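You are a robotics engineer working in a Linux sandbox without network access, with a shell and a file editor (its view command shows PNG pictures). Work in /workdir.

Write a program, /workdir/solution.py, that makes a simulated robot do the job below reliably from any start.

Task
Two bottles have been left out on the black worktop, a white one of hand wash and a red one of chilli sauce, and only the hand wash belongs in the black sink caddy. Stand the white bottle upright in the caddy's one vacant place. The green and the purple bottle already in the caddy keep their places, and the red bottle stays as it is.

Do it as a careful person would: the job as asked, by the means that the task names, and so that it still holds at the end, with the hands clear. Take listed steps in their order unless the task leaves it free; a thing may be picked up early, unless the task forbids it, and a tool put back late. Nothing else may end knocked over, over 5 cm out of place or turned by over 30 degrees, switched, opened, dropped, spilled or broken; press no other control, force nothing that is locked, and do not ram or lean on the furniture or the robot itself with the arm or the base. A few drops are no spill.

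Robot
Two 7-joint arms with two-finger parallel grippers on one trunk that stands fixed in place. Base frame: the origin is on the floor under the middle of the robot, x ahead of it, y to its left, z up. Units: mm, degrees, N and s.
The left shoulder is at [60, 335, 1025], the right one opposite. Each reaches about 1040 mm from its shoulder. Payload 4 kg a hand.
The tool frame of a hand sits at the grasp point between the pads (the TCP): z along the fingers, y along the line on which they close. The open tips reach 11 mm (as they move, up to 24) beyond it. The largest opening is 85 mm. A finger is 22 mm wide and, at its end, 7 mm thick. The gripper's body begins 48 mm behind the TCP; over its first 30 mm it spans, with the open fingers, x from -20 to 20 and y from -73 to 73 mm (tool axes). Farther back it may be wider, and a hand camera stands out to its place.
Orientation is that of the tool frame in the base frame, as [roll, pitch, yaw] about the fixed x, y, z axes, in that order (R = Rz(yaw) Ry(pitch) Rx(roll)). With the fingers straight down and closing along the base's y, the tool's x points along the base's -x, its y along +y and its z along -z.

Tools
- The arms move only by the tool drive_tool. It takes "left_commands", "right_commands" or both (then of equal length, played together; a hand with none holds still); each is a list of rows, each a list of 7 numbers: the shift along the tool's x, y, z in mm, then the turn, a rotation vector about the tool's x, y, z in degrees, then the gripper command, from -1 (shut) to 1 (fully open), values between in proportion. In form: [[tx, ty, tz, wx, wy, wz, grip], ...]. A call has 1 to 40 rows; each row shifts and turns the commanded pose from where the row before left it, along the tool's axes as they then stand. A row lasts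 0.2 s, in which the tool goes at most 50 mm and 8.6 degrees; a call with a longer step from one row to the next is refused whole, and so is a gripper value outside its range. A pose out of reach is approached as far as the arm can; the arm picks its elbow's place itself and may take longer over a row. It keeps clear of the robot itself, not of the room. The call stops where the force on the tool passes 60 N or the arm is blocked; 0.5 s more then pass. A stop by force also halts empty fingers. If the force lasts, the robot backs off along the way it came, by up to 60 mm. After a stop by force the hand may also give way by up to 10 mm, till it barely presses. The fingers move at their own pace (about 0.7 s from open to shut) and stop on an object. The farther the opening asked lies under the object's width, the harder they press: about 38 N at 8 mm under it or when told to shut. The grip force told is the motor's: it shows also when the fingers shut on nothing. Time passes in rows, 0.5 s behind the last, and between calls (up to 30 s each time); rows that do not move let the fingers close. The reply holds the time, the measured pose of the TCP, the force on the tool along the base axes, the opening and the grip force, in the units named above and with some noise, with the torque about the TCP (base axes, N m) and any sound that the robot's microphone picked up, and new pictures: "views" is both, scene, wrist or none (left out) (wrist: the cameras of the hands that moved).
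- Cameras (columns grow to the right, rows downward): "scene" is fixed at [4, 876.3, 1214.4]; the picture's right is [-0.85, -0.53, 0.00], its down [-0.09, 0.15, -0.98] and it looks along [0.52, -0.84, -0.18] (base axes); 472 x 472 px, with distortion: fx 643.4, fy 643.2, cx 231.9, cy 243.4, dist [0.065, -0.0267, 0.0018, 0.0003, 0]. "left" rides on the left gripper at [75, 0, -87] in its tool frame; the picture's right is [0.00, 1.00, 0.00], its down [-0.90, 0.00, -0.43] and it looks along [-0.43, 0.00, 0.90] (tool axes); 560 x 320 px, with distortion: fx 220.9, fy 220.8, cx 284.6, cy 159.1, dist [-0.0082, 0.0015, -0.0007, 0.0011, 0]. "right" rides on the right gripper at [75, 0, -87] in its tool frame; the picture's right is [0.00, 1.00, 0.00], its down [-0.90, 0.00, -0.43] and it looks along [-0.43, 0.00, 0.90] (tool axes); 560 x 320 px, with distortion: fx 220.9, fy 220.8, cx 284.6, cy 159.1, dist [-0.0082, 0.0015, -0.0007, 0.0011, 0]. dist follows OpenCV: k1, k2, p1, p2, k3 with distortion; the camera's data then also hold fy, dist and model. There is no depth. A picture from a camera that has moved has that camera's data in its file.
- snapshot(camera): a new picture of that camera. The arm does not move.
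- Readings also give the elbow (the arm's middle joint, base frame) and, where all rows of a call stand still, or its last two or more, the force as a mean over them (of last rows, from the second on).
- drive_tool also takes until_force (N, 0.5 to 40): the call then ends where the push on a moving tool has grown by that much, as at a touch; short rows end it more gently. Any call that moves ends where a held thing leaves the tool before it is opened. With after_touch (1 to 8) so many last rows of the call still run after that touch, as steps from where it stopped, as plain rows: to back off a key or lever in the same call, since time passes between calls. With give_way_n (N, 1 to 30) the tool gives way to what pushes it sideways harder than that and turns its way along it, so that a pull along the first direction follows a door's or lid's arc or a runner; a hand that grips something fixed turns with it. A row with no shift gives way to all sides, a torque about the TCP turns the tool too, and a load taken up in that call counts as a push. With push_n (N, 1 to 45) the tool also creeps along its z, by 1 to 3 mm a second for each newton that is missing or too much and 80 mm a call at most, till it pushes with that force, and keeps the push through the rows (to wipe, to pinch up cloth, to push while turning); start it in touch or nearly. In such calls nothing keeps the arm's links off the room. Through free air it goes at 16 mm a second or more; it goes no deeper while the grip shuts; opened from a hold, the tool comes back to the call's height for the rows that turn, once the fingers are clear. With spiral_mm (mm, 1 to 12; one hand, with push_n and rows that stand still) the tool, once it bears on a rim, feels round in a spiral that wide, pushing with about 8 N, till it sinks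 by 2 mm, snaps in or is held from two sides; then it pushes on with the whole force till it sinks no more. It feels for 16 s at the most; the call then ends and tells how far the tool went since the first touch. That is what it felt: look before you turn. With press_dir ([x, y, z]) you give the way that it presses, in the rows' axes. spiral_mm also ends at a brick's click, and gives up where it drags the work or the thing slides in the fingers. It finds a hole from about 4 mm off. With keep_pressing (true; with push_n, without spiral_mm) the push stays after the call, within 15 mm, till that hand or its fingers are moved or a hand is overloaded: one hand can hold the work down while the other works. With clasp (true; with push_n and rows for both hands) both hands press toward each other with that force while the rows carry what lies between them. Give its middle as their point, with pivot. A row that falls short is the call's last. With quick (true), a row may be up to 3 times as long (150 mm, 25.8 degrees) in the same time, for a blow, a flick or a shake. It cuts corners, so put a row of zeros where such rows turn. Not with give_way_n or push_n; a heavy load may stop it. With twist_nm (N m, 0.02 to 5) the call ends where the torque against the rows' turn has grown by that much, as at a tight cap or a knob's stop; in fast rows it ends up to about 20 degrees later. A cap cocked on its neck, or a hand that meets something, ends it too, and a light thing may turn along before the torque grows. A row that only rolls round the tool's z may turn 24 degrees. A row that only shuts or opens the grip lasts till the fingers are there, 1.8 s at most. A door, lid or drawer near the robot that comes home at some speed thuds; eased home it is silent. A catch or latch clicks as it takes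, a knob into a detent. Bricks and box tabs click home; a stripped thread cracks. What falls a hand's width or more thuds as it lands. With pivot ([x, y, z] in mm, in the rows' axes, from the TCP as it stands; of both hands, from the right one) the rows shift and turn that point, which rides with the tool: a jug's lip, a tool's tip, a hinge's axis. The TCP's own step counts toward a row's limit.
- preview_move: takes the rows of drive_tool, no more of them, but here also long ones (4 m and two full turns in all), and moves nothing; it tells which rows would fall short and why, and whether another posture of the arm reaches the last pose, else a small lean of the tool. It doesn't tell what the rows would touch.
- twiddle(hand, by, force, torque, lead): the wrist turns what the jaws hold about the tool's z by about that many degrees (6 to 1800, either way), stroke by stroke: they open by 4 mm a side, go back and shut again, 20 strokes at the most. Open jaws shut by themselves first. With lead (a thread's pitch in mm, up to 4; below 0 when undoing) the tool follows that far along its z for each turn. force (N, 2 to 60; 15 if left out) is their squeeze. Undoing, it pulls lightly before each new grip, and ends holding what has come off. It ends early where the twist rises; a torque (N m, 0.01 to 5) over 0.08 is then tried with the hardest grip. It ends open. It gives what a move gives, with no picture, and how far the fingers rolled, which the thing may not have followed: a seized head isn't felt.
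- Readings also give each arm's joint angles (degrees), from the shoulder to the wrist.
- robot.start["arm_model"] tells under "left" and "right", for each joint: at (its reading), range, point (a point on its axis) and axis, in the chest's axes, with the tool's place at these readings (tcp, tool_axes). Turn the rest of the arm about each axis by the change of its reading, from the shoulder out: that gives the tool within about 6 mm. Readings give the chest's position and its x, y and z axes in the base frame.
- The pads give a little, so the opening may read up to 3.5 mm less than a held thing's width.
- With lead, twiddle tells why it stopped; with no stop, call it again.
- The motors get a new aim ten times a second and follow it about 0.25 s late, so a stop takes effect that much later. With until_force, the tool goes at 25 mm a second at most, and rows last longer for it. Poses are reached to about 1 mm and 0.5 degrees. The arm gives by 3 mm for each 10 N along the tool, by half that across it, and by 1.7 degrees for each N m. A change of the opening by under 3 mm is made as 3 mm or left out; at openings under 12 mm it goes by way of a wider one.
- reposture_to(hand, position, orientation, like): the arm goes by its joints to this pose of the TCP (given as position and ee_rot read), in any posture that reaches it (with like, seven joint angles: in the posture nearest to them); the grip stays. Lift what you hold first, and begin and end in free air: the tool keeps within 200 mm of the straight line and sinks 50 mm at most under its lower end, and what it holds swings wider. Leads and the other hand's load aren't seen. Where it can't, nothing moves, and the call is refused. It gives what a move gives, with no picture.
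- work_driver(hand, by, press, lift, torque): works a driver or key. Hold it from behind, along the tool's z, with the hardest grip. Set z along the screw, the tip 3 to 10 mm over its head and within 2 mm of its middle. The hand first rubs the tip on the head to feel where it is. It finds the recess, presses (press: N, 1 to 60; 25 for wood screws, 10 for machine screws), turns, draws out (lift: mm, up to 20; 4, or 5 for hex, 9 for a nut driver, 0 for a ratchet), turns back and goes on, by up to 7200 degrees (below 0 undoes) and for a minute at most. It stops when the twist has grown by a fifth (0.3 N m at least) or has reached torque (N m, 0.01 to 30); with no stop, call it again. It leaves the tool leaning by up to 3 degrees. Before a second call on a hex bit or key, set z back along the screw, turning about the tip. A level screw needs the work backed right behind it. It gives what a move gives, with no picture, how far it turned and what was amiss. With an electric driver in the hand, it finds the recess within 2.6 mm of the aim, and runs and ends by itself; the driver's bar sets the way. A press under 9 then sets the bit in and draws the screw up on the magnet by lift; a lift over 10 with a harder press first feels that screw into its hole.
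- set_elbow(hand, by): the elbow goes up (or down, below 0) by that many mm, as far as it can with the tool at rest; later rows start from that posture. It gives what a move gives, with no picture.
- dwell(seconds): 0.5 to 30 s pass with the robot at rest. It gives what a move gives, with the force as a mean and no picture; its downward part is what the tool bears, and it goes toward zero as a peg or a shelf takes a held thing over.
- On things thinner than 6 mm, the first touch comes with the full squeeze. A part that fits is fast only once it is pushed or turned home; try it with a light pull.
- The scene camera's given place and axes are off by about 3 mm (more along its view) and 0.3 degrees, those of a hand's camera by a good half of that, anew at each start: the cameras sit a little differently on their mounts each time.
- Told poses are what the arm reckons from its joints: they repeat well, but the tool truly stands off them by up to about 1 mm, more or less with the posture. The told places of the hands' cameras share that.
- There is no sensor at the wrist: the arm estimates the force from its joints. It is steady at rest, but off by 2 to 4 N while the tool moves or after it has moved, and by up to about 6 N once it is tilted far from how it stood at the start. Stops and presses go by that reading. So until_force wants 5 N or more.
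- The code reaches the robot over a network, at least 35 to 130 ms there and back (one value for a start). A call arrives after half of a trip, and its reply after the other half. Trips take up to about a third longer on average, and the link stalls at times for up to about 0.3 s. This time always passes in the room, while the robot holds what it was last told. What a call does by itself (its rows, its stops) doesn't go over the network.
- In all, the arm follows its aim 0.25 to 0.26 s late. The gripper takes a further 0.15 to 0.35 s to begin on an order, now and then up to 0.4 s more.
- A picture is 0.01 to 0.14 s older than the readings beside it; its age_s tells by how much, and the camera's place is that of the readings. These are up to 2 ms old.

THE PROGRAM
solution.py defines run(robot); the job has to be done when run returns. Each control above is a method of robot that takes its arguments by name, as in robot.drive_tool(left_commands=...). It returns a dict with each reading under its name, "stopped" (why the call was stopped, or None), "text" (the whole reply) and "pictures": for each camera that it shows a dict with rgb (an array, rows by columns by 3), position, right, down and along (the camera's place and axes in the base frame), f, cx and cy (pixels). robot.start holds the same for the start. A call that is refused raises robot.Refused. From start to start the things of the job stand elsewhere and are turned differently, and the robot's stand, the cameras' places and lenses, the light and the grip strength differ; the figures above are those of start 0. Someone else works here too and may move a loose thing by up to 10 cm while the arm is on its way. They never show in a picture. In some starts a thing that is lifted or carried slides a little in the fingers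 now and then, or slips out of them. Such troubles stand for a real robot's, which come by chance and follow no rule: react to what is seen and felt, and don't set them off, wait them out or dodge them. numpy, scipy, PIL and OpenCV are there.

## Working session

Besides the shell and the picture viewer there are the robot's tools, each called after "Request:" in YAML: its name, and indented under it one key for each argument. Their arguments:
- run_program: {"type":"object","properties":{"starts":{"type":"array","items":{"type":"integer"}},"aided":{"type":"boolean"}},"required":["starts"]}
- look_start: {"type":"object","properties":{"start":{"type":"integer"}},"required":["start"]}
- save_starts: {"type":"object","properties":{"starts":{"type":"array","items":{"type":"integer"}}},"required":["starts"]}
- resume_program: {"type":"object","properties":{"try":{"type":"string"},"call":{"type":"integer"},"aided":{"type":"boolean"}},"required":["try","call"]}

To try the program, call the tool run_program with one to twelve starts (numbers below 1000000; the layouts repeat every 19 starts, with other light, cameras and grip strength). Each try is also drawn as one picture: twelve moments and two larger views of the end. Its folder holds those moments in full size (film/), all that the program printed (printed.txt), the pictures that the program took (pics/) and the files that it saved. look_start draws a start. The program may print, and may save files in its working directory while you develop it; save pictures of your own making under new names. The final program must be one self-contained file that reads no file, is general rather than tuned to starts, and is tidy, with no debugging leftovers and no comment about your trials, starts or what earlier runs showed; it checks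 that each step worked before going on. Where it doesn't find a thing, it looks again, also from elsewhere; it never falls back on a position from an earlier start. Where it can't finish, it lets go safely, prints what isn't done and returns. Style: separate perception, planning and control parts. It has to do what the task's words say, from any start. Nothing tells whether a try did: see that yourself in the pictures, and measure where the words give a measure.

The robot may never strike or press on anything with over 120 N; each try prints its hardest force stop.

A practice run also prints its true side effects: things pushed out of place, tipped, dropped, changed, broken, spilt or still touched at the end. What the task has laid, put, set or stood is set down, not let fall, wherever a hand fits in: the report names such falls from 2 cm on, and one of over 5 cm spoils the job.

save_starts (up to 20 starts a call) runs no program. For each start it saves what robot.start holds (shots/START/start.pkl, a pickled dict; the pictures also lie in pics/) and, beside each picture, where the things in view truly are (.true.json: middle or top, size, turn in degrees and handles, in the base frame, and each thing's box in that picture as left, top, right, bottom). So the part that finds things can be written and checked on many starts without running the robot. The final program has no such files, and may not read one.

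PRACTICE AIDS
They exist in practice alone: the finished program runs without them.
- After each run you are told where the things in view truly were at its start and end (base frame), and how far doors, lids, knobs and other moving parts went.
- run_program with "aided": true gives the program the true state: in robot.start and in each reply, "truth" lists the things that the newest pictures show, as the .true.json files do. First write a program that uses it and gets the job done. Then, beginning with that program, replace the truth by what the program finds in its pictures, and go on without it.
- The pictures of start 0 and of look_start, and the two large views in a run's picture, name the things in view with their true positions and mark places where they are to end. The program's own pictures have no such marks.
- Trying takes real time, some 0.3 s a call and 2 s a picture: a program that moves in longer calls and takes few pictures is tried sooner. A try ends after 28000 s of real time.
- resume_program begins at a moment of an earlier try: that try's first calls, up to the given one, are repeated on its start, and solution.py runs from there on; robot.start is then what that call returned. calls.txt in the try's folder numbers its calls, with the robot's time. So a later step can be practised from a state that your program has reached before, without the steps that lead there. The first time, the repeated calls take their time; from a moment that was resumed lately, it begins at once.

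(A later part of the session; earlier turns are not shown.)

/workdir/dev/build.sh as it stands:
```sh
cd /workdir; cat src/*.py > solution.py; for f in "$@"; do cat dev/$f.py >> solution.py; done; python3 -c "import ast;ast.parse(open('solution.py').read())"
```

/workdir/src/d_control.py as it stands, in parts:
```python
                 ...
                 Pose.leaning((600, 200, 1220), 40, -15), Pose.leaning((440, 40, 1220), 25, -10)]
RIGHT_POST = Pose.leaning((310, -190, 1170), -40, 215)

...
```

Request:
run_program:
  starts: [21,22,23,24,25,26,27,28]
  aided: true

```text
start 21: the program ran to its end; ended at 54 s after 38 calls; force stops 0; side effects: none; picture: runs/010_start21/film.png
truly, at the start (base frame, mm): hand wash bottle middle [735.0, 44.0, 905.0], turned 118.0 degrees; chilli sauce bottle cap middle [549.0, 181.0, 1000.0], turned to -0.0 degrees (shut 0.0, open 150.0); chilli sauce bottle middle [550.0, 180.0, 907.0], turned -90.0 degrees; kitchen cleaner bottle middle [778.0, -165.0, 966.0], turned -160.0 degrees; sink caddy middle [781.0, -175.0, 882.0], turned -90.0 degrees
truly, at the end (base frame, mm): hand wash bottle middle [702.0, -169.0, 909.0], turned 138.0 degrees; dish soap bottle pump middle [857.0, -144.0, 1124.0], slid to -0.0 (shut 0.0, open 16.0); kitchen cleaner bottle middle [778.0, -165.0, 966.0], turned -160.0 degrees; dish soap bottle middle [864.0, -165.0, 956.0], turned -160.0 degrees; sink caddy middle [781.0, -175.0, 882.0], turned -90.0 degrees; chilli sauce bottle cap middle [549.0, 181.0, 1000.0], turned to -0.0 degrees (shut 0.0, open 150.0)
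truly, parts that move: chilli sauce bottle cap turns from 0 (shut) to 150 (open) degrees: -0 at the start, -0 to -0 on the way, -0 at the end; dish soap bottle pump slides from 0 (shut) to 16 (open) mm: -0 at the start, -0 to -0 on the way, -0 at the end; sink tap lever turns from 0 (shut) to 50 (open) degrees: 0 at the start, 0 to 0 on the way, 0 at the end
Done: the hand wash stands in the caddy.

start 22: the program ran to its end; ended at 56 s after 39 calls; force stops 0; side effects: none; picture: runs/010_start22/film.png
truly, at the start (base frame, mm): hand wash bottle middle [710.0, -42.0, 905.0], turned -101.0 degrees; chilli sauce bottle cap middle [599.0, 86.0, 1000.0], turned to -0.0 degrees (shut 0.0, open 150.0); chilli sauce bottle middle [600.0, 85.0, 907.0], turned -90.0 degrees; kitchen cleaner bottle middle [828.0, -215.0, 966.0], turned -160.0 degrees; sink caddy middle [831.0, -225.0, 882.0], turned -90.0 degrees
truly, at the end (base frame, mm): hand wash bottle middle [754.0, -220.0, 909.0], turned -101.0 degrees; dish soap bottle pump middle [907.0, -194.0, 1124.0], slid to -0.0 (shut 0.0, open 16.0); kitchen cleaner bottle middle [828.0, -215.0, 966.0], turned -160.0 degrees; dish soap bottle middle [914.0, -215.0, 956.0], turned -160.0 degrees; chilli sauce bottle cap middle [599.0, 86.0, 1000.0], turned to -0.0 degrees (shut 0.0, open 150.0); sink caddy middle [831.0, -225.0, 882.0], turned -90.0 degrees; chilli sauce bottle middle [600.0, 85.0, 907.0], turned -90.0 degrees
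truly, parts that move: chilli sauce bottle cap turns from 0 (shut) to 150 (open) degrees: -0 at the start, -0 to -0 on the way, -0 at the end; dish soap bottle pump slides from 0 (shut) to 16 (open) mm: -0 at the start, -0 to -0 on the way, -0 at the end; sink tap lever turns from 0 (shut) to 50 (open) degrees: 0 at the start, 0 to 0 on the way, 0 at the end
Done: the hand wash stands in the caddy.

start 23: the program ran to its end; ended at 53 s after 38 calls; force stops 0; side effects: none; picture: runs/010_start23/film.png
truly, at the start (base frame, mm): hand wash bottle middle [768.0, -1.0, 905.0], turned 80.0 degrees; chilli sauce bottle cap middle [599.0, 74.0, 1000.0], turned to -0.0 degrees (shut 0.0, open 150.0); chilli sauce bottle middle [600.0, 73.0, 907.0], turned -90.0 degrees; kitchen cleaner bottle middle [828.0, -215.0, 966.0], turned -160.0 degrees; sink caddy middle [831.0, -225.0, 882.0], turned -90.0 degrees; dish soap bottle pump middle [907.0, -194.0, 1124.0], slid to -0.0 (shut 0.0, open 16.0)
truly, at the end (base frame, mm): hand wash bottle middle [752.0, -221.0, 909.0], turned 100.0 degrees; dish soap bottle pump middle [907.0, -194.0, 1124.0], slid to -0.0 (shut 0.0, open 16.0); kitchen cleaner bottle middle [828.0, -215.0, 966.0], turned -160.0 degrees; chilli sauce bottle cap middle [599.0, 74.0, 1000.0], turned to -0.0 degrees (shut 0.0, open 150.0); dish soap bottle middle [914.0, -215.0, 956.0], turned -160.0 degrees; sink caddy middle [831.0, -225.0, 882.0], turned -90.0 degrees; chilli sauce bottle middle [600.0, 73.0, 907.0], turned -90.0 degrees
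truly, parts that move: chilli sauce bottle cap turns from 0 (shut) to 150 (open) degrees: -0 at the start, -0 to -0 on the way, -0 at the end; dish soap bottle pump slides from 0 (shut) to 16 (open) mm: -0 at the start, -0 to -0 on the way, -0 at the end; sink tap lever turns from 0 (shut) to 50 (open) degrees: 0 at the start, 0 to 0 on the way, 0 at the end
Done: the hand wash stands in the caddy.

start 24: the program ran to its end; ended at 47 s after 37 calls; force stops 0; side effects: none; picture: runs/010_start24/film.png
truly, at the start (base frame, mm): hand wash bottle middle [618.0, 5.0, 905.0], turned 42.0 degrees; sink caddy top [731.0, -175.0, 824.0], turned -90.0 degrees; chilli sauce bottle cap middle [544.0, 220.0, 1000.0], turned to -0.0 degrees (shut 0.0, open 150.0); chilli sauce bottle middle [545.0, 219.0, 907.0], turned -90.0 degrees; kitchen cleaner bottle middle [728.0, -165.0, 966.0], turned -160.0 degrees; dish soap bottle pump middle [807.0, -144.0, 1124.0], slid to -0.0 (shut 0.0, open 16.0); sink caddy middle [731.0, -175.0, 882.0], turned -90.0 degrees
truly, at the end (base frame, mm): hand wash bottle middle [653.0, -171.0, 909.0], turned 80.0 degrees; dish soap bottle pump middle [807.0, -144.0, 1124.0], slid to -0.0 (shut 0.0, open 16.0); kitchen cleaner bottle middle [728.0, -165.0, 966.0], turned -160.0 degrees; dish soap bottle middle [814.0, -165.0, 956.0], turned -160.0 degrees; sink caddy middle [731.0, -175.0, 882.0], turned -90.0 degrees; chilli sauce bottle cap middle [544.0, 220.0, 1000.0], turned to -0.0 degrees (shut 0.0, open 150.0)
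truly, parts that move: chilli sauce bottle cap turns from 0 (shut) to 150 (open) degrees: -0 at the start, -0 to -0 on the way, -0 at the end; dish soap bottle pump slides from 0 (shut) to 16 (open) mm: -0 at the start, -0 to -0 on the way, -0 at the end; sink tap lever turns from 0 (shut) to 50 (open) degrees: 0 at the start, 0 to 0 on the way, 0 at the end
Done: the hand wash stands in the caddy.

start 25: the program ran to its end; ended at 50 s after 39 calls; force stops 0; side effects: none; picture: runs/010_start25/film.png
truly, at the start (base frame, mm): hand wash bottle middle [679.0, -47.0, 905.0], turned 102.0 degrees; sink caddy top [731.0, -225.0, 824.0], turned -90.0 degrees; chilli sauce bottle cap middle [583.0, 170.0, 1000.0], turned to -0.0 degrees (shut 0.0, open 150.0); chilli sauce bottle middle [584.0, 169.0, 907.0], turned -90.0 degrees; kitchen cleaner bottle middle [728.0, -215.0, 966.0], turned -160.0 degrees; dish soap bottle pump middle [807.0, -194.0, 1124.0], slid to -0.0 (shut 0.0, open 16.0); sink caddy middle [731.0, -225.0, 882.0], turned -90.0 degrees
truly, at the end (base frame, mm): hand wash bottle middle [651.0, -215.0, 909.0], turned 122.0 degrees; dish soap bottle pump middle [807.0, -194.0, 1124.0], slid to -0.0 (shut 0.0, open 16.0); kitchen cleaner bottle middle [728.0, -215.0, 966.0], turned -160.0 degrees; dish soap bottle middle [815.0, -215.0, 956.0], turned -160.0 degrees; sink caddy middle [731.0, -225.0, 882.0], turned -90.0 degrees; chilli sauce bottle cap middle [583.0, 170.0, 1000.0], turned to -0.0 degrees (shut 0.0, open 150.0)
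truly, parts that move: chilli sauce bottle cap turns from 0 (shut) to 150 (open) degrees: -0 at the start, -0 to -0 on the way, -0 at the end; dish soap bottle pump slides from 0 (shut) to 16 (open) mm: -0 at the start, -0 to -0 on the way, -0 at the end; sink tap lever turns from 0 (shut) to 50 (open) degrees: 0 at the start, 0 to 0 on the way, 0 at the end
Done: the hand wash stands in the caddy.

start 26: the program ran to its end; ended at 54 s after 37 calls; force stops 0; side effects: none; picture: runs/010_start26/film.png
truly, at the start (base frame, mm): hand wash bottle middle [747.0, 43.0, 905.0], turned -76.0 degrees; chilli sauce bottle cap middle [730.0, 220.0, 1000.0], turned to -0.0 degrees (shut 0.0, open 150.0); chilli sauce bottle middle [731.0, 219.0, 907.0], turned -90.0 degrees
truly, at the end (base frame, mm): hand wash bottle middle [754.0, -170.0, 909.0], turned -66.0 degrees; dish soap bottle pump middle [907.0, -144.0, 1124.0], slid to -0.0 (shut 0.0, open 16.0); kitchen cleaner bottle middle [828.0, -165.0, 966.0], turned -160.0 degrees; dish soap bottle middle [914.0, -165.0, 956.0], turned -160.0 degrees; sink caddy middle [831.0, -175.0, 882.0], turned -90.0 degrees; chilli sauce bottle cap middle [730.0, 220.0, 1000.0], turned to -0.0 degrees (shut 0.0, open 150.0)
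truly, parts that move: chilli sauce bottle cap turns from 0 (shut) to 150 (open) degrees: -0 at the start, -0 to -0 on the way, -0 at the end; dish soap bottle pump slides from 0 (shut) to 16 (open) mm: -0 at the start, -0 to -0 on the way, -0 at the end; sink tap lever turns from 0 (shut) to 50 (open) degrees: 0 at the start, 0 to 0 on the way, 0 at the end
Done: the hand wash stands in the caddy.

start 27: the program ran to its end; ended at 75 s after 58 calls; force stops 0; side effects: none; picture: runs/010_start27/film.png
truly, at the start (base frame, mm): hand wash bottle middle [707.0, 13.0, 905.0], turned 90.0 degrees; chilli sauce bottle cap middle [609.0, 220.0, 1000.0], turned to -0.0 degrees (shut 0.0, open 150.0); chilli sauce bottle middle [610.0, 219.0, 907.0], turned -90.0 degrees; kitchen cleaner bottle middle [728.0, -165.0, 966.0], turned -160.0 degrees
truly, at the end (base frame, mm): hand wash bottle middle [651.0, -169.0, 909.0], turned 117.0 degrees; dish soap bottle pump middle [807.0, -144.0, 1124.0], slid to -0.0 (shut 0.0, open 16.0); kitchen cleaner bottle middle [728.0, -165.0, 966.0], turned -160.0 degrees; dish soap bottle middle [814.0, -165.0, 956.0], turned -160.0 degrees; sink caddy middle [731.0, -175.0, 882.0], turned -90.0 degrees; chilli sauce bottle cap middle [609.0, 220.0, 1000.0], turned to -0.0 degrees (shut 0.0, open 150.0)
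truly, parts that move: chilli sauce bottle cap turns from 0 (shut) to 150 (open) degrees: -0 at the start, -0 to -0 on the way, -0 at the end; dish soap bottle pump slides from 0 (shut) to 16 (open) mm: -0 at the start, -0 to -0 on the way, -0 at the end; sink tap lever turns from 0 (shut) to 50 (open) degrees: 0 at the start, 0 to 0 on the way, 0 at the end
Looking again: the bottle slipped out of the fingers.
Done: the hand wash stands in the caddy.

start 28: the program ran to its end; ended at 54 s after 38 calls; force stops 0; side effects: none; picture: runs/010_start28/film.png
truly, at the start (base frame, mm): hand wash bottle middle [683.0, 40.0, 905.0], turned 171.0 degrees; chilli sauce bottle cap middle [594.0, 220.0, 1000.0], turned to -0.0 degrees (shut 0.0, open 150.0); chilli sauce bottle middle [595.0, 219.0, 907.0], turned -90.0 degrees; kitchen cleaner bottle middle [728.0, -165.0, 966.0], turned -160.0 degrees; sink caddy middle [731.0, -175.0, 882.0], turned -90.0 degrees; dish soap bottle pump middle [807.0, -144.0, 1124.0], slid to -0.0 (shut 0.0, open 16.0); dish soap bottle middle [814.0, -165.0, 956.0], turned -160.0 degrees
truly, at the end (base frame, mm): hand wash bottle middle [654.0, -170.0, 909.0], turned -159.0 degrees; dish soap bottle pump middle [807.0, -144.0, 1124.0], slid to -0.0 (shut 0.0, open 16.0); kitchen cleaner bottle middle [728.0, -165.0, 966.0], turned -160.0 degrees; dish soap bottle middle [814.0, -165.0, 956.0], turned -160.0 degrees; sink caddy middle [731.0, -175.0, 882.0], turned -90.0 degrees; chilli sauce bottle cap middle [594.0, 220.0, 1000.0], turned to -0.0 degrees (shut 0.0, open 150.0)
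truly, parts that move: chilli sauce bottle cap turns from 0 (shut) to 150 (open) degrees: -0 at the start, -0 to -0 on the way, -0 at the end; dish soap bottle pump slides from 0 (shut) to 16 (open) mm: -0 at the start, -0 to -0 on the way, -0 at the end; sink tap lever turns from 0 (shut) to 50 (open) degrees: 0 at the start, 0 to 0 on the way, 0 at the end
Done: the hand wash stands in the caddy.
```

```bash
cd /workdir && cat > dev/tr.sh <<'E'
# short trace: sh dev/tr.sh run [first last]
grep -v "^   look [0-9]\|preview every" runs/$1/trace.txt | sed -e 's/drive_tool //' -e 's/stopped in row/ST/' -e 's/(left hand)//' -e 's/, /,/g' | cut -c1-${W:-230} | sed -n "${2:-1},${3:-400}p"
E
sh dev/tr.sh 010_start25 8 34; echo; sh dev/tr.sh 010_start27 14 40; python3 - <<'E'
import re,glob
for f in sorted(glob.glob('/workdir/runs/010_*/trace.txt')):
    els=[eval(m.group(1)) for l in open(f) if ' left ' in l for m in [re.search(r'el (\[.*?\])',l)] if m]
    print(f[14:26],min(els,key=lambda e:e[2]),min(els,key=lambda e:e[1]))
E
```

```text
19.0 left [596.7,-183.7,1190.2] [179.9,-50.1,-24.9] gap 85.2 Fz -0.3 q [49,30,-6,60,33,48,-41] el [202,175,1389] ([679.0,-47.0,905.0],0) 
   find_caddy_bottles [0.2s] -> (B(mid [728.4,-211.2,966.4] tilt 0.0 az -89),B(mid [816.0,-210.9,956.5] tilt 0.0 az -111))
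   find_caddy [0.3s] -> C([731.3,-219.7] 0.2)
   find_sauce [0.1s] -> B(mid [585.0,172.0,913.0] tilt 0.0 az 0)
   find_hand_wash [0.5s] -> B(mid [679.2,-43.0,904.5] tilt 0.7 az -34)
   vacant_place [0.0s] -> B(mid [652.2,-215.6,909.0] tilt 0.0 az 0)
   preview left hand would fall short: row 6,7 (row 6: the arm would meet the other arm; short by 45.0 mm and 0.0 degrees; no clear posture reaches the last pos
   preview left hand would fall short: row 6,7 (row 6: the arm would meet the other arm; short by 47.0 mm and 0.0 degrees; no clear posture reaches the last pos
   choose_plan [0.1s] -> Plan(h 151.0 goal B(mid [652.2,-215.6,909.0] tilt 0.0 az 0) grasp P([680.0,-43.0,971.0] z [0.61,-0.35,-0.71] x [0.61,-0.35,0.71]) place P([652.0,-216.0,975.0] z [0.7,-0.12,-0.71] x [0.7,-0.12,0.71]) carry 
22.4 left [643.4,-22.2,1014.4] [179.9,-45.3,-30.0] gap 58.4 Fz 0.8 q [23,28,-12,94,28,14,-26] el [244,257,1396] ([679.0,-47.0,905.0],0) 
   find_sauce [0.0s] -> B(mid [585.0,172.0,913.0] tilt 0.0 az 0)
   look_again [0.2s] -> (B(mid [679.6,-44.4,905.0] tilt 0.0 az 0),P([680.0,-44.0,971.0] z [0.61,-0.35,-0.71] x [0.61,-0.35,0.71]))
24.1 left [679.6,-44.2,969.5] [-179.9,-44.8,-30.2] gap 58.4 Fz 0.5 q [26,36,-9,88,29,12,-27] el [285,226,1365] ([679.0,-47.0,905.0],0) 
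   find_sauce [0.0s] -> B(mid [585.0,172.0,913.0] tilt 0.0 az 0)
   look_again [0.2s] -> (B(mid [679.6,-44.6,905.0] tilt 0.0 az 0),P([680.0,-45.0,971.0] z [0.61,-0.35,-0.71] x [0.61,-0.35,0.71]))
26.2 left [679.5,-44.8,970.6] [179.8,-44.9,-30.0] gap 32.8 Fz 1.7 q [26,36,-9,88,29,12,-27] el [286,227,1365] ([680.0,-46.0,905.0],0) 
29.6 left [653.3,-216.1,1134.1] [-179.8,-45.2,-10.0] gap 32.8 Fz -2.8 q [54,50,1,29,31,68,-46] el [257,72,1293] ([654.0,-216.0,1069.0],0) 
   find_held [0.2s] -> B(mid [653.9,-216.3,1072.5] tilt 2.0 az 114)
31.9 left [651.0,-214.6,1006.4] [179.7,-45.0,-9.7] gap 32.8 Fz -2.6 q [55,50,5,52,35,48,-60] el [248,67,1294] ([652.0,-215.0,941.0],0) 
34.7 left [650.7,-214.6,974.6] [179.8,-44.8,-9.7] gap 32.8 Fz -1.3 q [56,52,7,55,36,44,-63] el [249,59,1286] ([651.0,-215.0,909.0],0) ST 11 : the force on the tool changed by as muc
36.0 left [651.0,-214.8,974.4] [179.8,-44.8,-9.7] gap 58.4 Fz 0.3 q [56,52,7,55,36,44,-63] el [249,59,1285] ([651.0,-215.0,909.0],0) 
37.4 left [609.0,-207.6,1016.7] [179.8,-44.9,-9.7] gap 58.4 Fz 0.0 q [60,45,7,61,36,46,-65] el [216,76,1321] ([651.0,-215.0,909.0],0) 
41.1 left [421.8,149.0,1232.2] [179.9,-44.7,-10.0] gap 58.4 Fz -0.8 q [57,-15,8,101,32,60,-46] el [3,426,1431] ([651.0,-215.0,909.0],0) 
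43.0 left [421.2,149.8,1232.0] [179.9,-44.7,-10.0] gap 85.2 Fz -0.5 q [56,-16,8,102,32,60,-46] el [3,426,1430] ([651.0,-215.0,909.0],0) 
43.8 left [420.3,149.3,1229.9] [180.0,-44.7,-10.1] gap 85.2 Fz -0.5 q [56,-16,8,102,33,60,-46] el [3,427,1430] ([651.0,-215.0,909.0],0) 
45.4 left [560.3,41.3,1230.6] [180.0,-54.9,-24.8] gap 85.2 Fz -0.3 q [55,1,22,95,13,29,-17] el [72,323,1445] ([651.0,-215.0,909.0],0) 
   find_caddy_bottles [0.2s] -> (B(mid [727.5,-209.3,966.5] tilt 0.0 az 2),B(mid [810.0,-205.6,956.5] tilt 0.0 az 19))

   choose_plan [0.0s] -> Plan(h 151.0 goal B(mid [653.4,-166.9,909.0] tilt 0.0 az 0) grasp P([709.0,15.0,971.0] z [0.71,-0.41,-0.57] x [0.5,-0.29,0.82]) place P([653.0,-167.0,975.0] z [0.82,-0.0,-0.57] x [0.57,0.0,0.82]) carry [[7
22.7 left [667.8,38.6,1006.6] [-180.0,-55.2,-30.2] gap 58.3 Fz -0.4 q [22,27,0,106,36,-10,-31] el [240,262,1399] ([707.0,13.0,905.0],0) 
   find_sauce [0.0s] -> B(mid [607.0,218.0,913.0] tilt 0.0 az 0)
   look_again [0.2s] -> (B(mid [707.9,15.1,905.0] tilt 0.0 az 0),P([708.0,15.0,971.0] z [0.71,-0.41,-0.57] x [0.5,-0.29,0.82]))
25.1 left [707.3,17.0,970.9] [-179.8,-54.9,-30.0] gap 58.3 Fz -3.1 q [25,35,2,99,34,-11,-30] el [282,234,1369] ([707.0,13.0,905.0],0) 
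   find_sauce [0.0s] -> B(mid [607.0,218.0,913.0] tilt 0.0 az 0)
   look_again [0.2s] -> (B(mid [708.3,14.9,905.0] tilt 0.0 az 0),P([708.0,15.0,971.0] z [0.71,-0.41,-0.57] x [0.5,-0.29,0.82]))
26.2 left [707.8,14.0,970.3] [-179.9,-54.9,-30.0] gap 58.3 Fz -2.4 q [25,35,2,99,33,-11,-30] el [283,232,1368] ([707.0,13.0,905.0],0) 
27.5 left [707.9,14.1,970.7] [-179.8,-54.9,-30.1] gap 32.8 Fz -3.8 q [25,35,2,99,33,-11,-30] el [283,232,1368] ([707.0,13.0,905.0],0) 
29.2 left [698.6,-16.7,1075.1] [179.7,-54.8,-24.9] gap 0.0 Fz -0.7 q [28,28,-2,90,32,9,-34] el [234,242,1398] ([712.0,15.0,905.0],1) ST 6 : the held thing left the tool; the comman
31.8 left [419.7,150.1,1230.2] [-180.0,-45.2,-10.0] gap 0.0 Fz -1.0 q [34,-16,-7,102,24,55,-38] el [-31,398,1430] ([712.0,14.0,905.0],0) 
33.6 left [419.7,149.9,1230.2] [180.0,-45.1,-10.0] gap 85.3 Fz -1.2 q [34,-15,-7,102,24,55,-38] el [-30,397,1430] ([712.0,14.0,905.0],0) 
34.3 left [420.4,150.5,1230.2] [180.0,-45.1,-10.0] gap 85.3 Fz -0.9 q [34,-15,-7,102,24,55,-38] el [-30,397,1430] ([712.0,14.0,905.0],0) 
36.7 left [559.3,39.0,1230.0] [-179.9,-54.8,-24.9] gap 85.3 Fz -1.9 q [34,2,0,95,16,30,-19] el [75,326,1445] ([712.0,14.0,905.0],0) 
   find_caddy_bottles [0.2s] -> (B(mid [726.6,-161.0,966.5] tilt 0.0 az 81),B(mid [810.1,-159.9,956.5] tilt 0.0 az 28))
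39.3 left [596.6,-135.5,1191.1] [179.5,-50.2,-24.6] gap 85.3 Fz -2.1 q [48,24,-1,69,28,42,-37] el [180,207,1409] ([712.0,14.0,905.0],0) 
   find_caddy_bottles [0.2s] -> (B(mid [728.2,-163.0,966.4] tilt 0.0 az -148),B(mid [813.6,-163.2,956.4] tilt 0.0 az -107))
   find_caddy [0.4s] -> C([732.9,-171.5] 0.3)
   find_sauce [0.1s] -> B(mid [607.0,218.0,913.0] tilt 0.0 az 0)
   find_hand_wash [0.6s] -> B(mid [713.2,15.7,904.8] tilt 0.4 az -62)
   vacant_place [0.0s] -> B(mid [652.9,-167.8,909.0] tilt 0.0 az 0)
   choose_plan [0.0s] -> Plan(h 151.0 goal B(mid [652.9,-167.8,909.0] tilt 0.0 az 0) grasp P([713.0,15.0,971.0] z [0.71,-0.41,-0.57] x [0.5,-0.29,0.82]) place P([653.0,-168.0,975.0] z [0.82,-0.0,-0.57] x [0.57,0.0,0.82]) carry [[7
43.5 left [671.9,39.9,1005.2] [-179.9,-54.7,-30.4] gap 58.0 Fz 0.5 q [19,28,-5,105,31,-8,-25] el [248,273,1397] ([712.0,14.0,905.0],0) 
   find_sauce [0.0s] -> B(mid [607.0,218.0,913.0] tilt 0.0 az 0)
   look_again [0.2s] -> (B(mid [712.4,15.8,905.0] tilt 0.0 az 0),P([712.0,16.0,971.0] z [0.71,-0.41,-0.57] x [0.5,-0.29,0.82]))
45.1 left [711.4,16.0,970.9] [-179.7,-54.9,-30.1] gap 58.0 Fz -0.6 q [23,36,-1,98,29,-10,-24] el [288,241,1367] ([712.0,14.0,905.0],0) 
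   find_sauce [0.0s] -> B(mid [607.0,218.0,913.0] tilt 0.0 az 0)
010_start21/ [215, 15, 1257] [215, 15, 1257]
010_start22/ [294, 68, 1256] [292, 68, 1258]
010_start23/ [280, 52, 1251] [280, 52, 1251]
010_start24/ [186, 23, 1283] [186, 23, 1283]
010_start25/ [249, 59, 1285] [249, 59, 1286]
010_start26/ [258, 42, 1259] [258, 42, 1259]
010_start27/ [177, 17, 1281] [177, 17, 1281]
010_start28/ [175, 11, 1274] [175, 11, 1274]
```

```bash
cd /workdir && sed -i 's/RIGHT_POST = Pose.leaning((310, -190, 1170), -40, 215)/RIGHT_POST = Pose.leaning((250, -195, 1170), -40, 215)/' src/d_control.py && cat > dev/drop.py <<'E'

# ---- development: drop the bottle once, somewhere on the carry
def _prelude(p):
    real=p._r; state={'n':0}
    rng=np.random.default_rng(int(abs(real.start['pictures']['left']['position'][0]*1000+real.start['pictures']['scene']['position'][1]*100))%100000+SEED)
    class R:
        def __getattr__(s,n): return getattr(real,n)
        def drive_tool(s,**k):
            rows=k.get('left_commands')
            if rows and len(rows)>5 and rows[0][6]==-1 and state['n']==0 and 'until_force' not in k:
                state['n']=1
                f=rng.uniform(*SHARE); n=max(3,int(round(f*len(rows)))); tilt=rng.uniform(*TILT); a=rng.uniform(0,2*np.pi)
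                r=real.drive_tool(left_commands=rows[:n])
                A=Rotation.from_euler('xyz',r['left_ee_rot'],degrees=True).as_matrix()
                w=A.T@np.array([np.cos(a),np.sin(a),0])*tilt/5
                real.drive_tool(left_commands=[[0,0,0,*w,-1]]*5)
                real.drive_tool(left_commands=[[0,0,0,0,0,0,0.3]]*5)
                r=real.drive_tool(left_commands=[[0,0,0,0,0,0,-1]]*5)
                _TXT.append(f'   DROP share {f:.2f} tilt {tilt:.0f} az {np.degrees(a):.0f}')
                r['stopped']='the held thing left the tool (test)'
                return r
            return real.drive_tool(**k)
    p._r=R()
SEED=0; SHARE=(0.3,0.7); TILT=(10,25)
E
sh dev/build.sh hook drop
```

```text
(no output)
```

Request:
run_program:
  starts: [0,1,2,4,5,6]
  aided: true

```text
start 0: the program ran to its end; ended at 75 s after 59 calls; force stops 0; side effects: none; picture: runs/011_start0/film.png
truly, at the start (base frame, mm): hand wash bottle middle [776.0, 86.0, 905.0], turned -100.0 degrees; chilli sauce bottle cap middle [599.0, 159.0, 1000.0], turned to -0.0 degrees (shut 0.0, open 150.0); chilli sauce bottle middle [600.0, 158.0, 907.0], turned -90.0 degrees
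truly, at the end (base frame, mm): hand wash bottle middle [751.0, -171.0, 909.0], turned -35.0 degrees; dish soap bottle pump middle [907.0, -144.0, 1124.0], slid to -0.0 (shut 0.0, open 16.0); kitchen cleaner bottle middle [828.0, -165.0, 966.0], turned -160.0 degrees; dish soap bottle middle [914.0, -165.0, 956.0], turned -160.0 degrees; sink caddy middle [831.0, -175.0, 882.0], turned -90.0 degrees; chilli sauce bottle cap middle [599.0, 159.0, 1000.0], turned to -0.0 degrees (shut 0.0, open 150.0)
truly, parts that move: chilli sauce bottle cap turns from 0 (shut) to 150 (open) degrees: -0 at the start, -0 to -0 on the way, -0 at the end; dish soap bottle pump slides from 0 (shut) to 16 (open) mm: -0 at the start, -0 to -0 on the way, -0 at the end; sink tap lever turns from 0 (shut) to 50 (open) degrees: 0 at the start, 0 to 0 on the way, 0 at the end
Looking again: the bottle slipped out of the fingers.
Done: the hand wash stands in the caddy.

start 1: the program ran to its end; ended at 135 s after 99 calls; force stops 0; side effects: none; picture: runs/011_start1/film.png
truly, at the start (base frame, mm): hand wash bottle middle [670.0, -16.0, 905.0], turned -110.0 degrees; chilli sauce bottle cap middle [549.0, 8.0, 1000.0], turned to -0.0 degrees (shut 0.0, open 150.0); chilli sauce bottle middle [550.0, 7.0, 907.0], turned -90.0 degrees; kitchen cleaner bottle middle [778.0, -215.0, 966.0], turned -160.0 degrees; sink caddy middle [781.0, -225.0, 882.0], turned -90.0 degrees; dish soap bottle pump middle [857.0, -194.0, 1124.0], slid to -0.0 (shut 0.0, open 16.0); dish soap bottle middle [864.0, -215.0, 956.0], turned -160.0 degrees
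truly, at the end (base frame, mm): hand wash bottle middle [704.0, -222.0, 909.0], turned -39.0 degrees; dish soap bottle pump middle [857.0, -194.0, 1124.0], slid to -0.0 (shut 0.0, open 16.0); kitchen cleaner bottle middle [778.0, -215.0, 966.0], turned -160.0 degrees; chilli sauce bottle cap middle [549.0, 8.0, 1000.0], turned to -0.0 degrees (shut 0.0, open 150.0); dish soap bottle middle [864.0, -215.0, 956.0], turned -160.0 degrees; sink caddy middle [781.0, -225.0, 882.0], turned -90.0 degrees; chilli sauce bottle middle [550.0, 7.0, 907.0], turned -90.0 degrees
truly, parts that move: chilli sauce bottle cap turns from 0 (shut) to 150 (open) degrees: -0 at the start, -0 to -0 on the way, -0 at the end; dish soap bottle pump slides from 0 (shut) to 16 (open) mm: -0 at the start, -0 to -0 on the way, -0 at the end; sink tap lever turns from 0 (shut) to 50 (open) degrees: 0 at the start, 0 to 0 on the way, 0 at the end
Looking again: the bottle slipped out of the fingers.
Looking again: the bottle slipped out of the fingers.
Looking again: the bottle slipped out of the fingers.
Done: the hand wash stands in the caddy.

start 2: the program ran to its end; ended at 80 s after 60 calls; force stops 0; side effects: none; picture: runs/011_start2/film.png
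truly, at the start (base frame, mm): hand wash bottle middle [735.0, 44.0, 905.0], turned 118.0 degrees; chilli sauce bottle cap middle [549.0, 181.0, 1000.0], turned to -0.0 degrees (shut 0.0, open 150.0); chilli sauce bottle middle [550.0, 180.0, 907.0], turned -90.0 degrees; kitchen cleaner bottle middle [778.0, -165.0, 966.0], turned -160.0 degrees; sink caddy middle [781.0, -175.0, 882.0], turned -90.0 degrees; dish soap bottle pump middle [857.0, -144.0, 1124.0], slid to -0.0 (shut 0.0, open 16.0)
truly, at the end (base frame, mm): hand wash bottle middle [702.0, -171.0, 909.0], turned 129.0 degrees; dish soap bottle pump middle [857.0, -144.0, 1124.0], slid to -0.0 (shut 0.0, open 16.0); kitchen cleaner bottle middle [778.0, -165.0, 966.0], turned -160.0 degrees; dish soap bottle middle [864.0, -165.0, 956.0], turned -160.0 degrees; sink caddy middle [781.0, -175.0, 882.0], turned -90.0 degrees; chilli sauce bottle cap middle [549.0, 181.0, 1000.0], turned to -0.0 degrees (shut 0.0, open 150.0)
truly, parts that move: chilli sauce bottle cap turns from 0 (shut) to 150 (open) degrees: -0 at the start, -0 to -0 on the way, -0 at the end; dish soap bottle pump slides from 0 (shut) to 16 (open) mm: -0 at the start, -0 to -0 on the way, -0 at the end; sink tap lever turns from 0 (shut) to 50 (open) degrees: 0 at the start, 0 to 0 on the way, 0 at the end
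Looking again: the bottle slipped out of the fingers.
Done: the hand wash stands in the caddy.

start 4: the program ran to its end; ended at 78 s after 61 calls; force stops 0; side effects: none; picture: runs/011_start4/film.png
truly, at the start (base frame, mm): hand wash bottle middle [768.0, -1.0, 905.0], turned 80.0 degrees; chilli sauce bottle cap middle [599.0, 74.0, 1000.0], turned to -0.0 degrees (shut 0.0, open 150.0); chilli sauce bottle middle [600.0, 73.0, 907.0], turned -90.0 degrees; kitchen cleaner bottle middle [828.0, -215.0, 966.0], turned -160.0 degrees; sink caddy middle [831.0, -225.0, 882.0], turned -90.0 degrees; dish soap bottle pump middle [907.0, -194.0, 1124.0], slid to -0.0 (shut 0.0, open 16.0)
truly, at the end (base frame, mm): hand wash bottle middle [752.0, -220.0, 909.0], turned 112.0 degrees; dish soap bottle pump middle [907.0, -194.0, 1124.0], slid to -0.0 (shut 0.0, open 16.0); kitchen cleaner bottle middle [828.0, -215.0, 966.0], turned -160.0 degrees; chilli sauce bottle cap middle [599.0, 74.0, 1000.0], turned to -0.0 degrees (shut 0.0, open 150.0); dish soap bottle middle [914.0, -215.0, 956.0], turned -160.0 degrees; sink caddy middle [831.0, -225.0, 882.0], turned -90.0 degrees; chilli sauce bottle middle [600.0, 73.0, 907.0], turned -90.0 degrees
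truly, parts that move: chilli sauce bottle cap turns from 0 (shut) to 150 (open) degrees: -0 at the start, -0 to -0 on the way, -0 at the end; dish soap bottle pump slides from 0 (shut) to 16 (open) mm: -0 at the start, -0 to -0 on the way, -0 at the end; sink tap lever turns from 0 (shut) to 50 (open) degrees: 0 at the start, 0 to 0 on the way, 0 at the end
Looking again: the bottle slipped out of the fingers.
Done: the hand wash stands in the caddy.

start 5: the program ran to its end; ended at 76 s after 60 calls; force stops 0; side effects: none; picture: runs/011_start5/film.png
truly, at the start (base frame, mm): hand wash bottle middle [618.0, 5.0, 905.0], turned 42.0 degrees; chilli sauce bottle cap middle [544.0, 220.0, 1000.0], turned to -0.0 degrees (shut 0.0, open 150.0); chilli sauce bottle middle [545.0, 219.0, 907.0], turned -90.0 degrees; kitchen cleaner bottle middle [728.0, -165.0, 966.0], turned -160.0 degrees; sink caddy middle [731.0, -175.0, 882.0], turned -90.0 degrees; dish soap bottle pump middle [807.0, -144.0, 1124.0], slid to -0.0 (shut 0.0, open 16.0); dish soap bottle middle [814.0, -165.0, 956.0], turned -160.0 degrees
truly, at the end (base frame, mm): hand wash bottle middle [652.0, -171.0, 909.0], turned 92.0 degrees; dish soap bottle pump middle [807.0, -144.0, 1124.0], slid to -0.0 (shut 0.0, open 16.0); kitchen cleaner bottle middle [728.0, -165.0, 966.0], turned -160.0 degrees; dish soap bottle middle [814.0, -165.0, 956.0], turned -160.0 degrees; sink caddy middle [731.0, -175.0, 882.0], turned -90.0 degrees; chilli sauce bottle cap middle [544.0, 220.0, 1000.0], turned to -0.0 degrees (shut 0.0, open 150.0)
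truly, parts that move: chilli sauce bottle cap turns from 0 (shut) to 150 (open) degrees: -0 at the start, -0 to -0 on the way, -0 at the end; dish soap bottle pump slides from 0 (shut) to 16 (open) mm: -0 at the start, -0 to -0 on the way, -0 at the end; sink tap lever turns from 0 (shut) to 50 (open) degrees: 0 at the start, 0 to 0 on the way, 0 at the end
Looking again: the bottle slipped out of the fingers.
Done: the hand wash stands in the caddy.

start 6: the program crashed; ended at 5 s after 4 calls; force stops 0; side effects: none; picture: runs/011_start6/film.png
truly, at the start (base frame, mm): hand wash bottle middle [679.0, -47.0, 905.0], turned 102.0 degrees; chilli sauce bottle cap middle [583.0, 170.0, 1000.0], turned to -0.0 degrees (shut 0.0, open 150.0); chilli sauce bottle middle [584.0, 169.0, 907.0], turned -90.0 degrees; kitchen cleaner bottle middle [728.0, -215.0, 966.0], turned -160.0 degrees; dish soap bottle pump middle [807.0, -194.0, 1124.0], slid to -0.0 (shut 0.0, open 16.0); sink caddy middle [731.0, -225.0, 882.0], turned -90.0 degrees; dish soap bottle middle [814.0, -215.0, 956.0], turned -160.0 degrees
truly, at the end (base frame, mm): hand wash bottle middle [679.0, -47.0, 905.0], turned 102.0 degrees; chilli sauce bottle cap middle [583.0, 170.0, 1000.0], turned to -0.0 degrees (shut 0.0, open 150.0); chilli sauce bottle middle [584.0, 169.0, 907.0], turned -90.0 degrees; dish soap bottle pump middle [807.0, -194.0, 1124.0], slid to -0.0 (shut 0.0, open 16.0); kitchen cleaner bottle middle [728.0, -215.0, 966.0], turned -160.0 degrees
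truly, parts that move: chilli sauce bottle cap turns from 0 (shut) to 150 (open) degrees: -0 at the start, -0 to -0 on the way, -0 at the end; dish soap bottle pump slides from 0 (shut) to 16 (open) mm: -0 at the start, -0 to -0 on the way, -0 at the end
Not done: the hand wash doesn't stand in the caddy, because 1.0070588235294116 is not a number from -1 to 1.
Traceback (most recent call last):
  File "solution.py", line 1168, in run
    _run(p)
    ~~~~^^^
  File "solution.py", line 1120, in run
    job.hand.drive([job.hand.pose.at_height(SAFE_Z)], FREE_SPEED)
    ~~~~~~~~~~~~~~^^^^^^^^^^^^^^^^^^^^^^^^^^^^^^^^^^^^^^^^^^^^^^^
  File "solution.py", line 872, in drive
    self.reading = self.robot.drive_tool(**{f"{self.side}_commands": rows[first:first + MOST_ROWS]}, **options)
                   ~~~~~~~~~~~~~~~~~~~~~^^^^^^^^^^^^^^^^^^^^^^^^^^^^^^^^^^^^^^^^^^^^^^^^^^^^^^^^^^^^^^^^^^^^^^^
  File "solution.py", line 1132, in g
    r=f(**k); s.truth=r.get('truth',s.truth)
  File "solution.py", line 1192, in drive_tool
    return real.drive_tool(**k)
           ~~~~~~~~~~~~~~~^^^^^
Refused: 1.0070588235294116 is not a number from -1 to 1
```

```bash
cd /workdir && grep -h -A1 -B1 "DROP" runs/011_*/trace.txt | sed -e 's/, /,/g' | cut -c1-200; grep "find_hand_wash\|ST\|left the tool" runs/011_*/trace.txt | sed -e 's/, /,/g'| cut -c1-220
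```

```text
26.5 drive_tool left [772.7,86.2,971.5] [179.6,-55.0,0.4] gap 32.6 Fz -1.0 q [49,44,36,89,36,4,-68] el [260,113,1325] ([776.0,86.0,905.0],0) 
   DROP share 0.64 tilt 14 az 73
35.4 drive_tool left [750.6,-59.9,1121.4] [-177.4,-41.0,-10.9] gap 0.0 Fz -0.5 q [37,45,2,39,20,61,-31] el [300,155,1322] ([728.0,-52.0,905.0],0) the held thing left the tool (test)
--
29.0 drive_tool left [670.7,-17.9,970.9] [179.9,-55.0,-80.2] gap 32.8 Fz 0.8 q [-19,66,-70,73,15,39,59] el [419,462,1200] ([671.0,-16.0,905.0],0) 
   DROP share 0.45 tilt 21 az 268
36.8 drive_tool left [675.1,-44.2,1044.6] [-142.5,-56.8,-102.8] gap 0.0 Fz -1.2 q [-19,54,-66,90,20,7,54] el [374,448,1279] ([672.0,-18.0,905.0],0) the held thing left the tool (test)
--
27.2 drive_tool left [734.1,45.6,970.5] [-179.9,-54.7,-20.0] gap 32.7 Fz 1.1 q [36,37,18,97,33,-9,-42] el [269,185,1360] ([735.0,45.0,905.0],1) 
   DROP share 0.31 tilt 23 az 27
34.9 drive_tool left [725.5,14.9,1042.4] [-158.4,-36.8,-30.9] gap 0.0 Fz 1.9 q [38,38,6,68,30,44,-27] el [267,174,1356] ([705.0,49.0,905.0],0) the held thing left the tool (test)
--
28.1 drive_tool left [769.2,-1.4,971.4] [-179.7,-55.3,-50.2] gap 32.8 Fz -1.9 q [-10,55,-49,77,17,13,29] el [397,396,1268] ([768.0,-1.0,905.0],0) 
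   DROP share 0.40 tilt 15 az 329
35.9 drive_tool left [761.8,-64.4,1073.9] [-155.9,-51.5,-54.6] gap 0.0 Fz 0.0 q [31,38,0,73,21,16,-5] el [283,202,1358] ([770.0,-48.0,905.0],0) the held thing left the tool (test)
--
26.4 drive_tool left [620.7,8.6,970.8] [-179.7,-55.1,-30.2] gap 33.3 Fz 2.7 q [50,30,29,114,34,-21,-41] el [200,170,1388] ([619.0,6.0,905.0],0) 
   DROP share 0.47 tilt 20 az 31
34.4 drive_tool left [630.5,-41.7,1099.6] [-164.8,-37.7,-32.8] gap 0.0 Fz 0.1 q [43,28,1,73,28,47,-28] el [208,199,1397] ([620.0,-28.0,905.0],0) the held thing left the tool (test)
runs/011_start0/trace.txt:   find_hand_wash [0.5s] -> B(mid [772.1,87.1,905.0] tilt 0.1 az -32)
runs/011_start0/trace.txt:35.4 drive_tool left [750.6,-59.9,1121.4] [-177.4,-41.0,-10.9] gap 0.0 Fz -0.5 q [37,45,2,39,20,61,-31] el [300,155,1322] ([728.0,-52.0,905.0],0) the held thing left the tool (test)
runs/011_start0/trace.txt:   find_hand_wash [0.5s] -> B(mid [726.9,-50.9,904.0] tilt 0.6 az -40)
runs/011_start0/trace.txt:   find_hand_wash [0.4s] -> B(mid [750.2,-170.1,907.9] tilt 0.1 az -101)
runs/011_start1/trace.txt:   find_hand_wash [0.5s] -> B(mid [674.8,-17.0,903.8] tilt 0.3 az 45)
runs/011_start1/trace.txt:36.8 drive_tool left [675.1,-44.2,1044.6] [-142.5,-56.8,-102.8] gap 0.0 Fz -1.2 q [-19,54,-66,90,20,7,54] el [374,448,1279] ([672.0,-18.0,905.0],0) the held thing left the tool (test)
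runs/011_start1/trace.txt:   find_hand_wash [0.5s] -> B(mid [677.3,-18.6,903.7] tilt 0.6 az 14)
runs/011_start1/trace.txt:62.0 drive_tool left [680.6,-66.8,1069.6] [179.8,-54.8,-63.6] gap 0.0 Fz -0.9 q [-10,48,-59,75,12,28,36] el [366,392,1307] ([679.0,-36.0,905.0],0) stopped in row 6 (left hand): the held thing le
runs/011_start1/trace.txt:   find_hand_wash [0.5s] -> B(mid [683.5,-36.6,903.8] tilt 0.2 az 34)
runs/011_start1/trace.txt:83.9 drive_tool left [684.2,-70.3,1070.5] [-179.6,-55.1,-67.0] gap 0.0 Fz -0.5 q [-144,-42,-140,73,-85,65,92] el [281,149,1334] ([683.0,-50.0,905.0],1) stopped in row 6 (left hand): the held thi
runs/011_start1/trace.txt:   find_hand_wash [0.6s] -> B(mid [686.7,-50.7,903.7] tilt 0.2 az 32)
runs/011_start1/trace.txt:   find_hand_wash [0.5s] -> B(mid [708.7,-221.8,907.8] tilt 0.3 az 160)
runs/011_start2/trace.txt:   find_hand_wash [0.5s] -> B(mid [735.6,44.1,903.8] tilt 0.3 az 174)
runs/011_start2/trace.txt:34.9 drive_tool left [725.5,14.9,1042.4] [-158.4,-36.8,-30.9] gap 0.0 Fz 1.9 q [38,38,6,68,30,44,-27] el [267,174,1356] ([705.0,49.0,905.0],0) the held thing left the tool (test)
runs/011_start2/trace.txt:   find_hand_wash [0.5s] -> B(mid [705.6,49.1,903.7] tilt 0.1 az 122)
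runs/011_start2/trace.txt:   find_hand_wash [0.5s] -> B(mid [702.2,-169.7,908.1] tilt 0.4 az 146)
runs/011_start4/trace.txt:   find_hand_wash [0.6s] -> B(mid [770.1,0.8,903.8] tilt 0.3 az -104)
runs/011_start4/trace.txt:35.9 drive_tool left [761.8,-64.4,1073.9] [-155.9,-51.5,-54.6] gap 0.0 Fz 0.0 q [31,38,0,73,21,16,-5] el [283,202,1358] ([770.0,-48.0,905.0],0) the held thing left the tool (test)
runs/011_start4/trace.txt:   find_hand_wash [0.5s] -> B(mid [772.4,-46.4,904.3] tilt 0.2 az -18)
runs/011_start4/trace.txt:   find_hand_wash [0.5s] -> B(mid [754.2,-218.1,907.6] tilt 0.3 az -137)
runs/011_start5/trace.txt:   find_hand_wash [0.4s] -> B(mid [623.1,5.2,903.1] tilt 0.5 az 93)
runs/011_start5/trace.txt:34.4 drive_tool left [630.5,-41.7,1099.6] [-164.8,-37.7,-32.8] gap 0.0 Fz 0.1 q [43,28,1,73,28,47,-28] el [208,199,1397] ([620.0,-28.0,905.0],0) the held thing left the tool (test)
runs/011_start5/trace.txt:   find_hand_wash [0.5s] -> B(mid [625.3,-27.1,903.3] tilt 0.3 az 79)
runs/011_start5/trace.txt:   find_hand_wash [0.5s] -> B(mid [657.0,-168.6,907.4] tilt 0.7 az 124)
```

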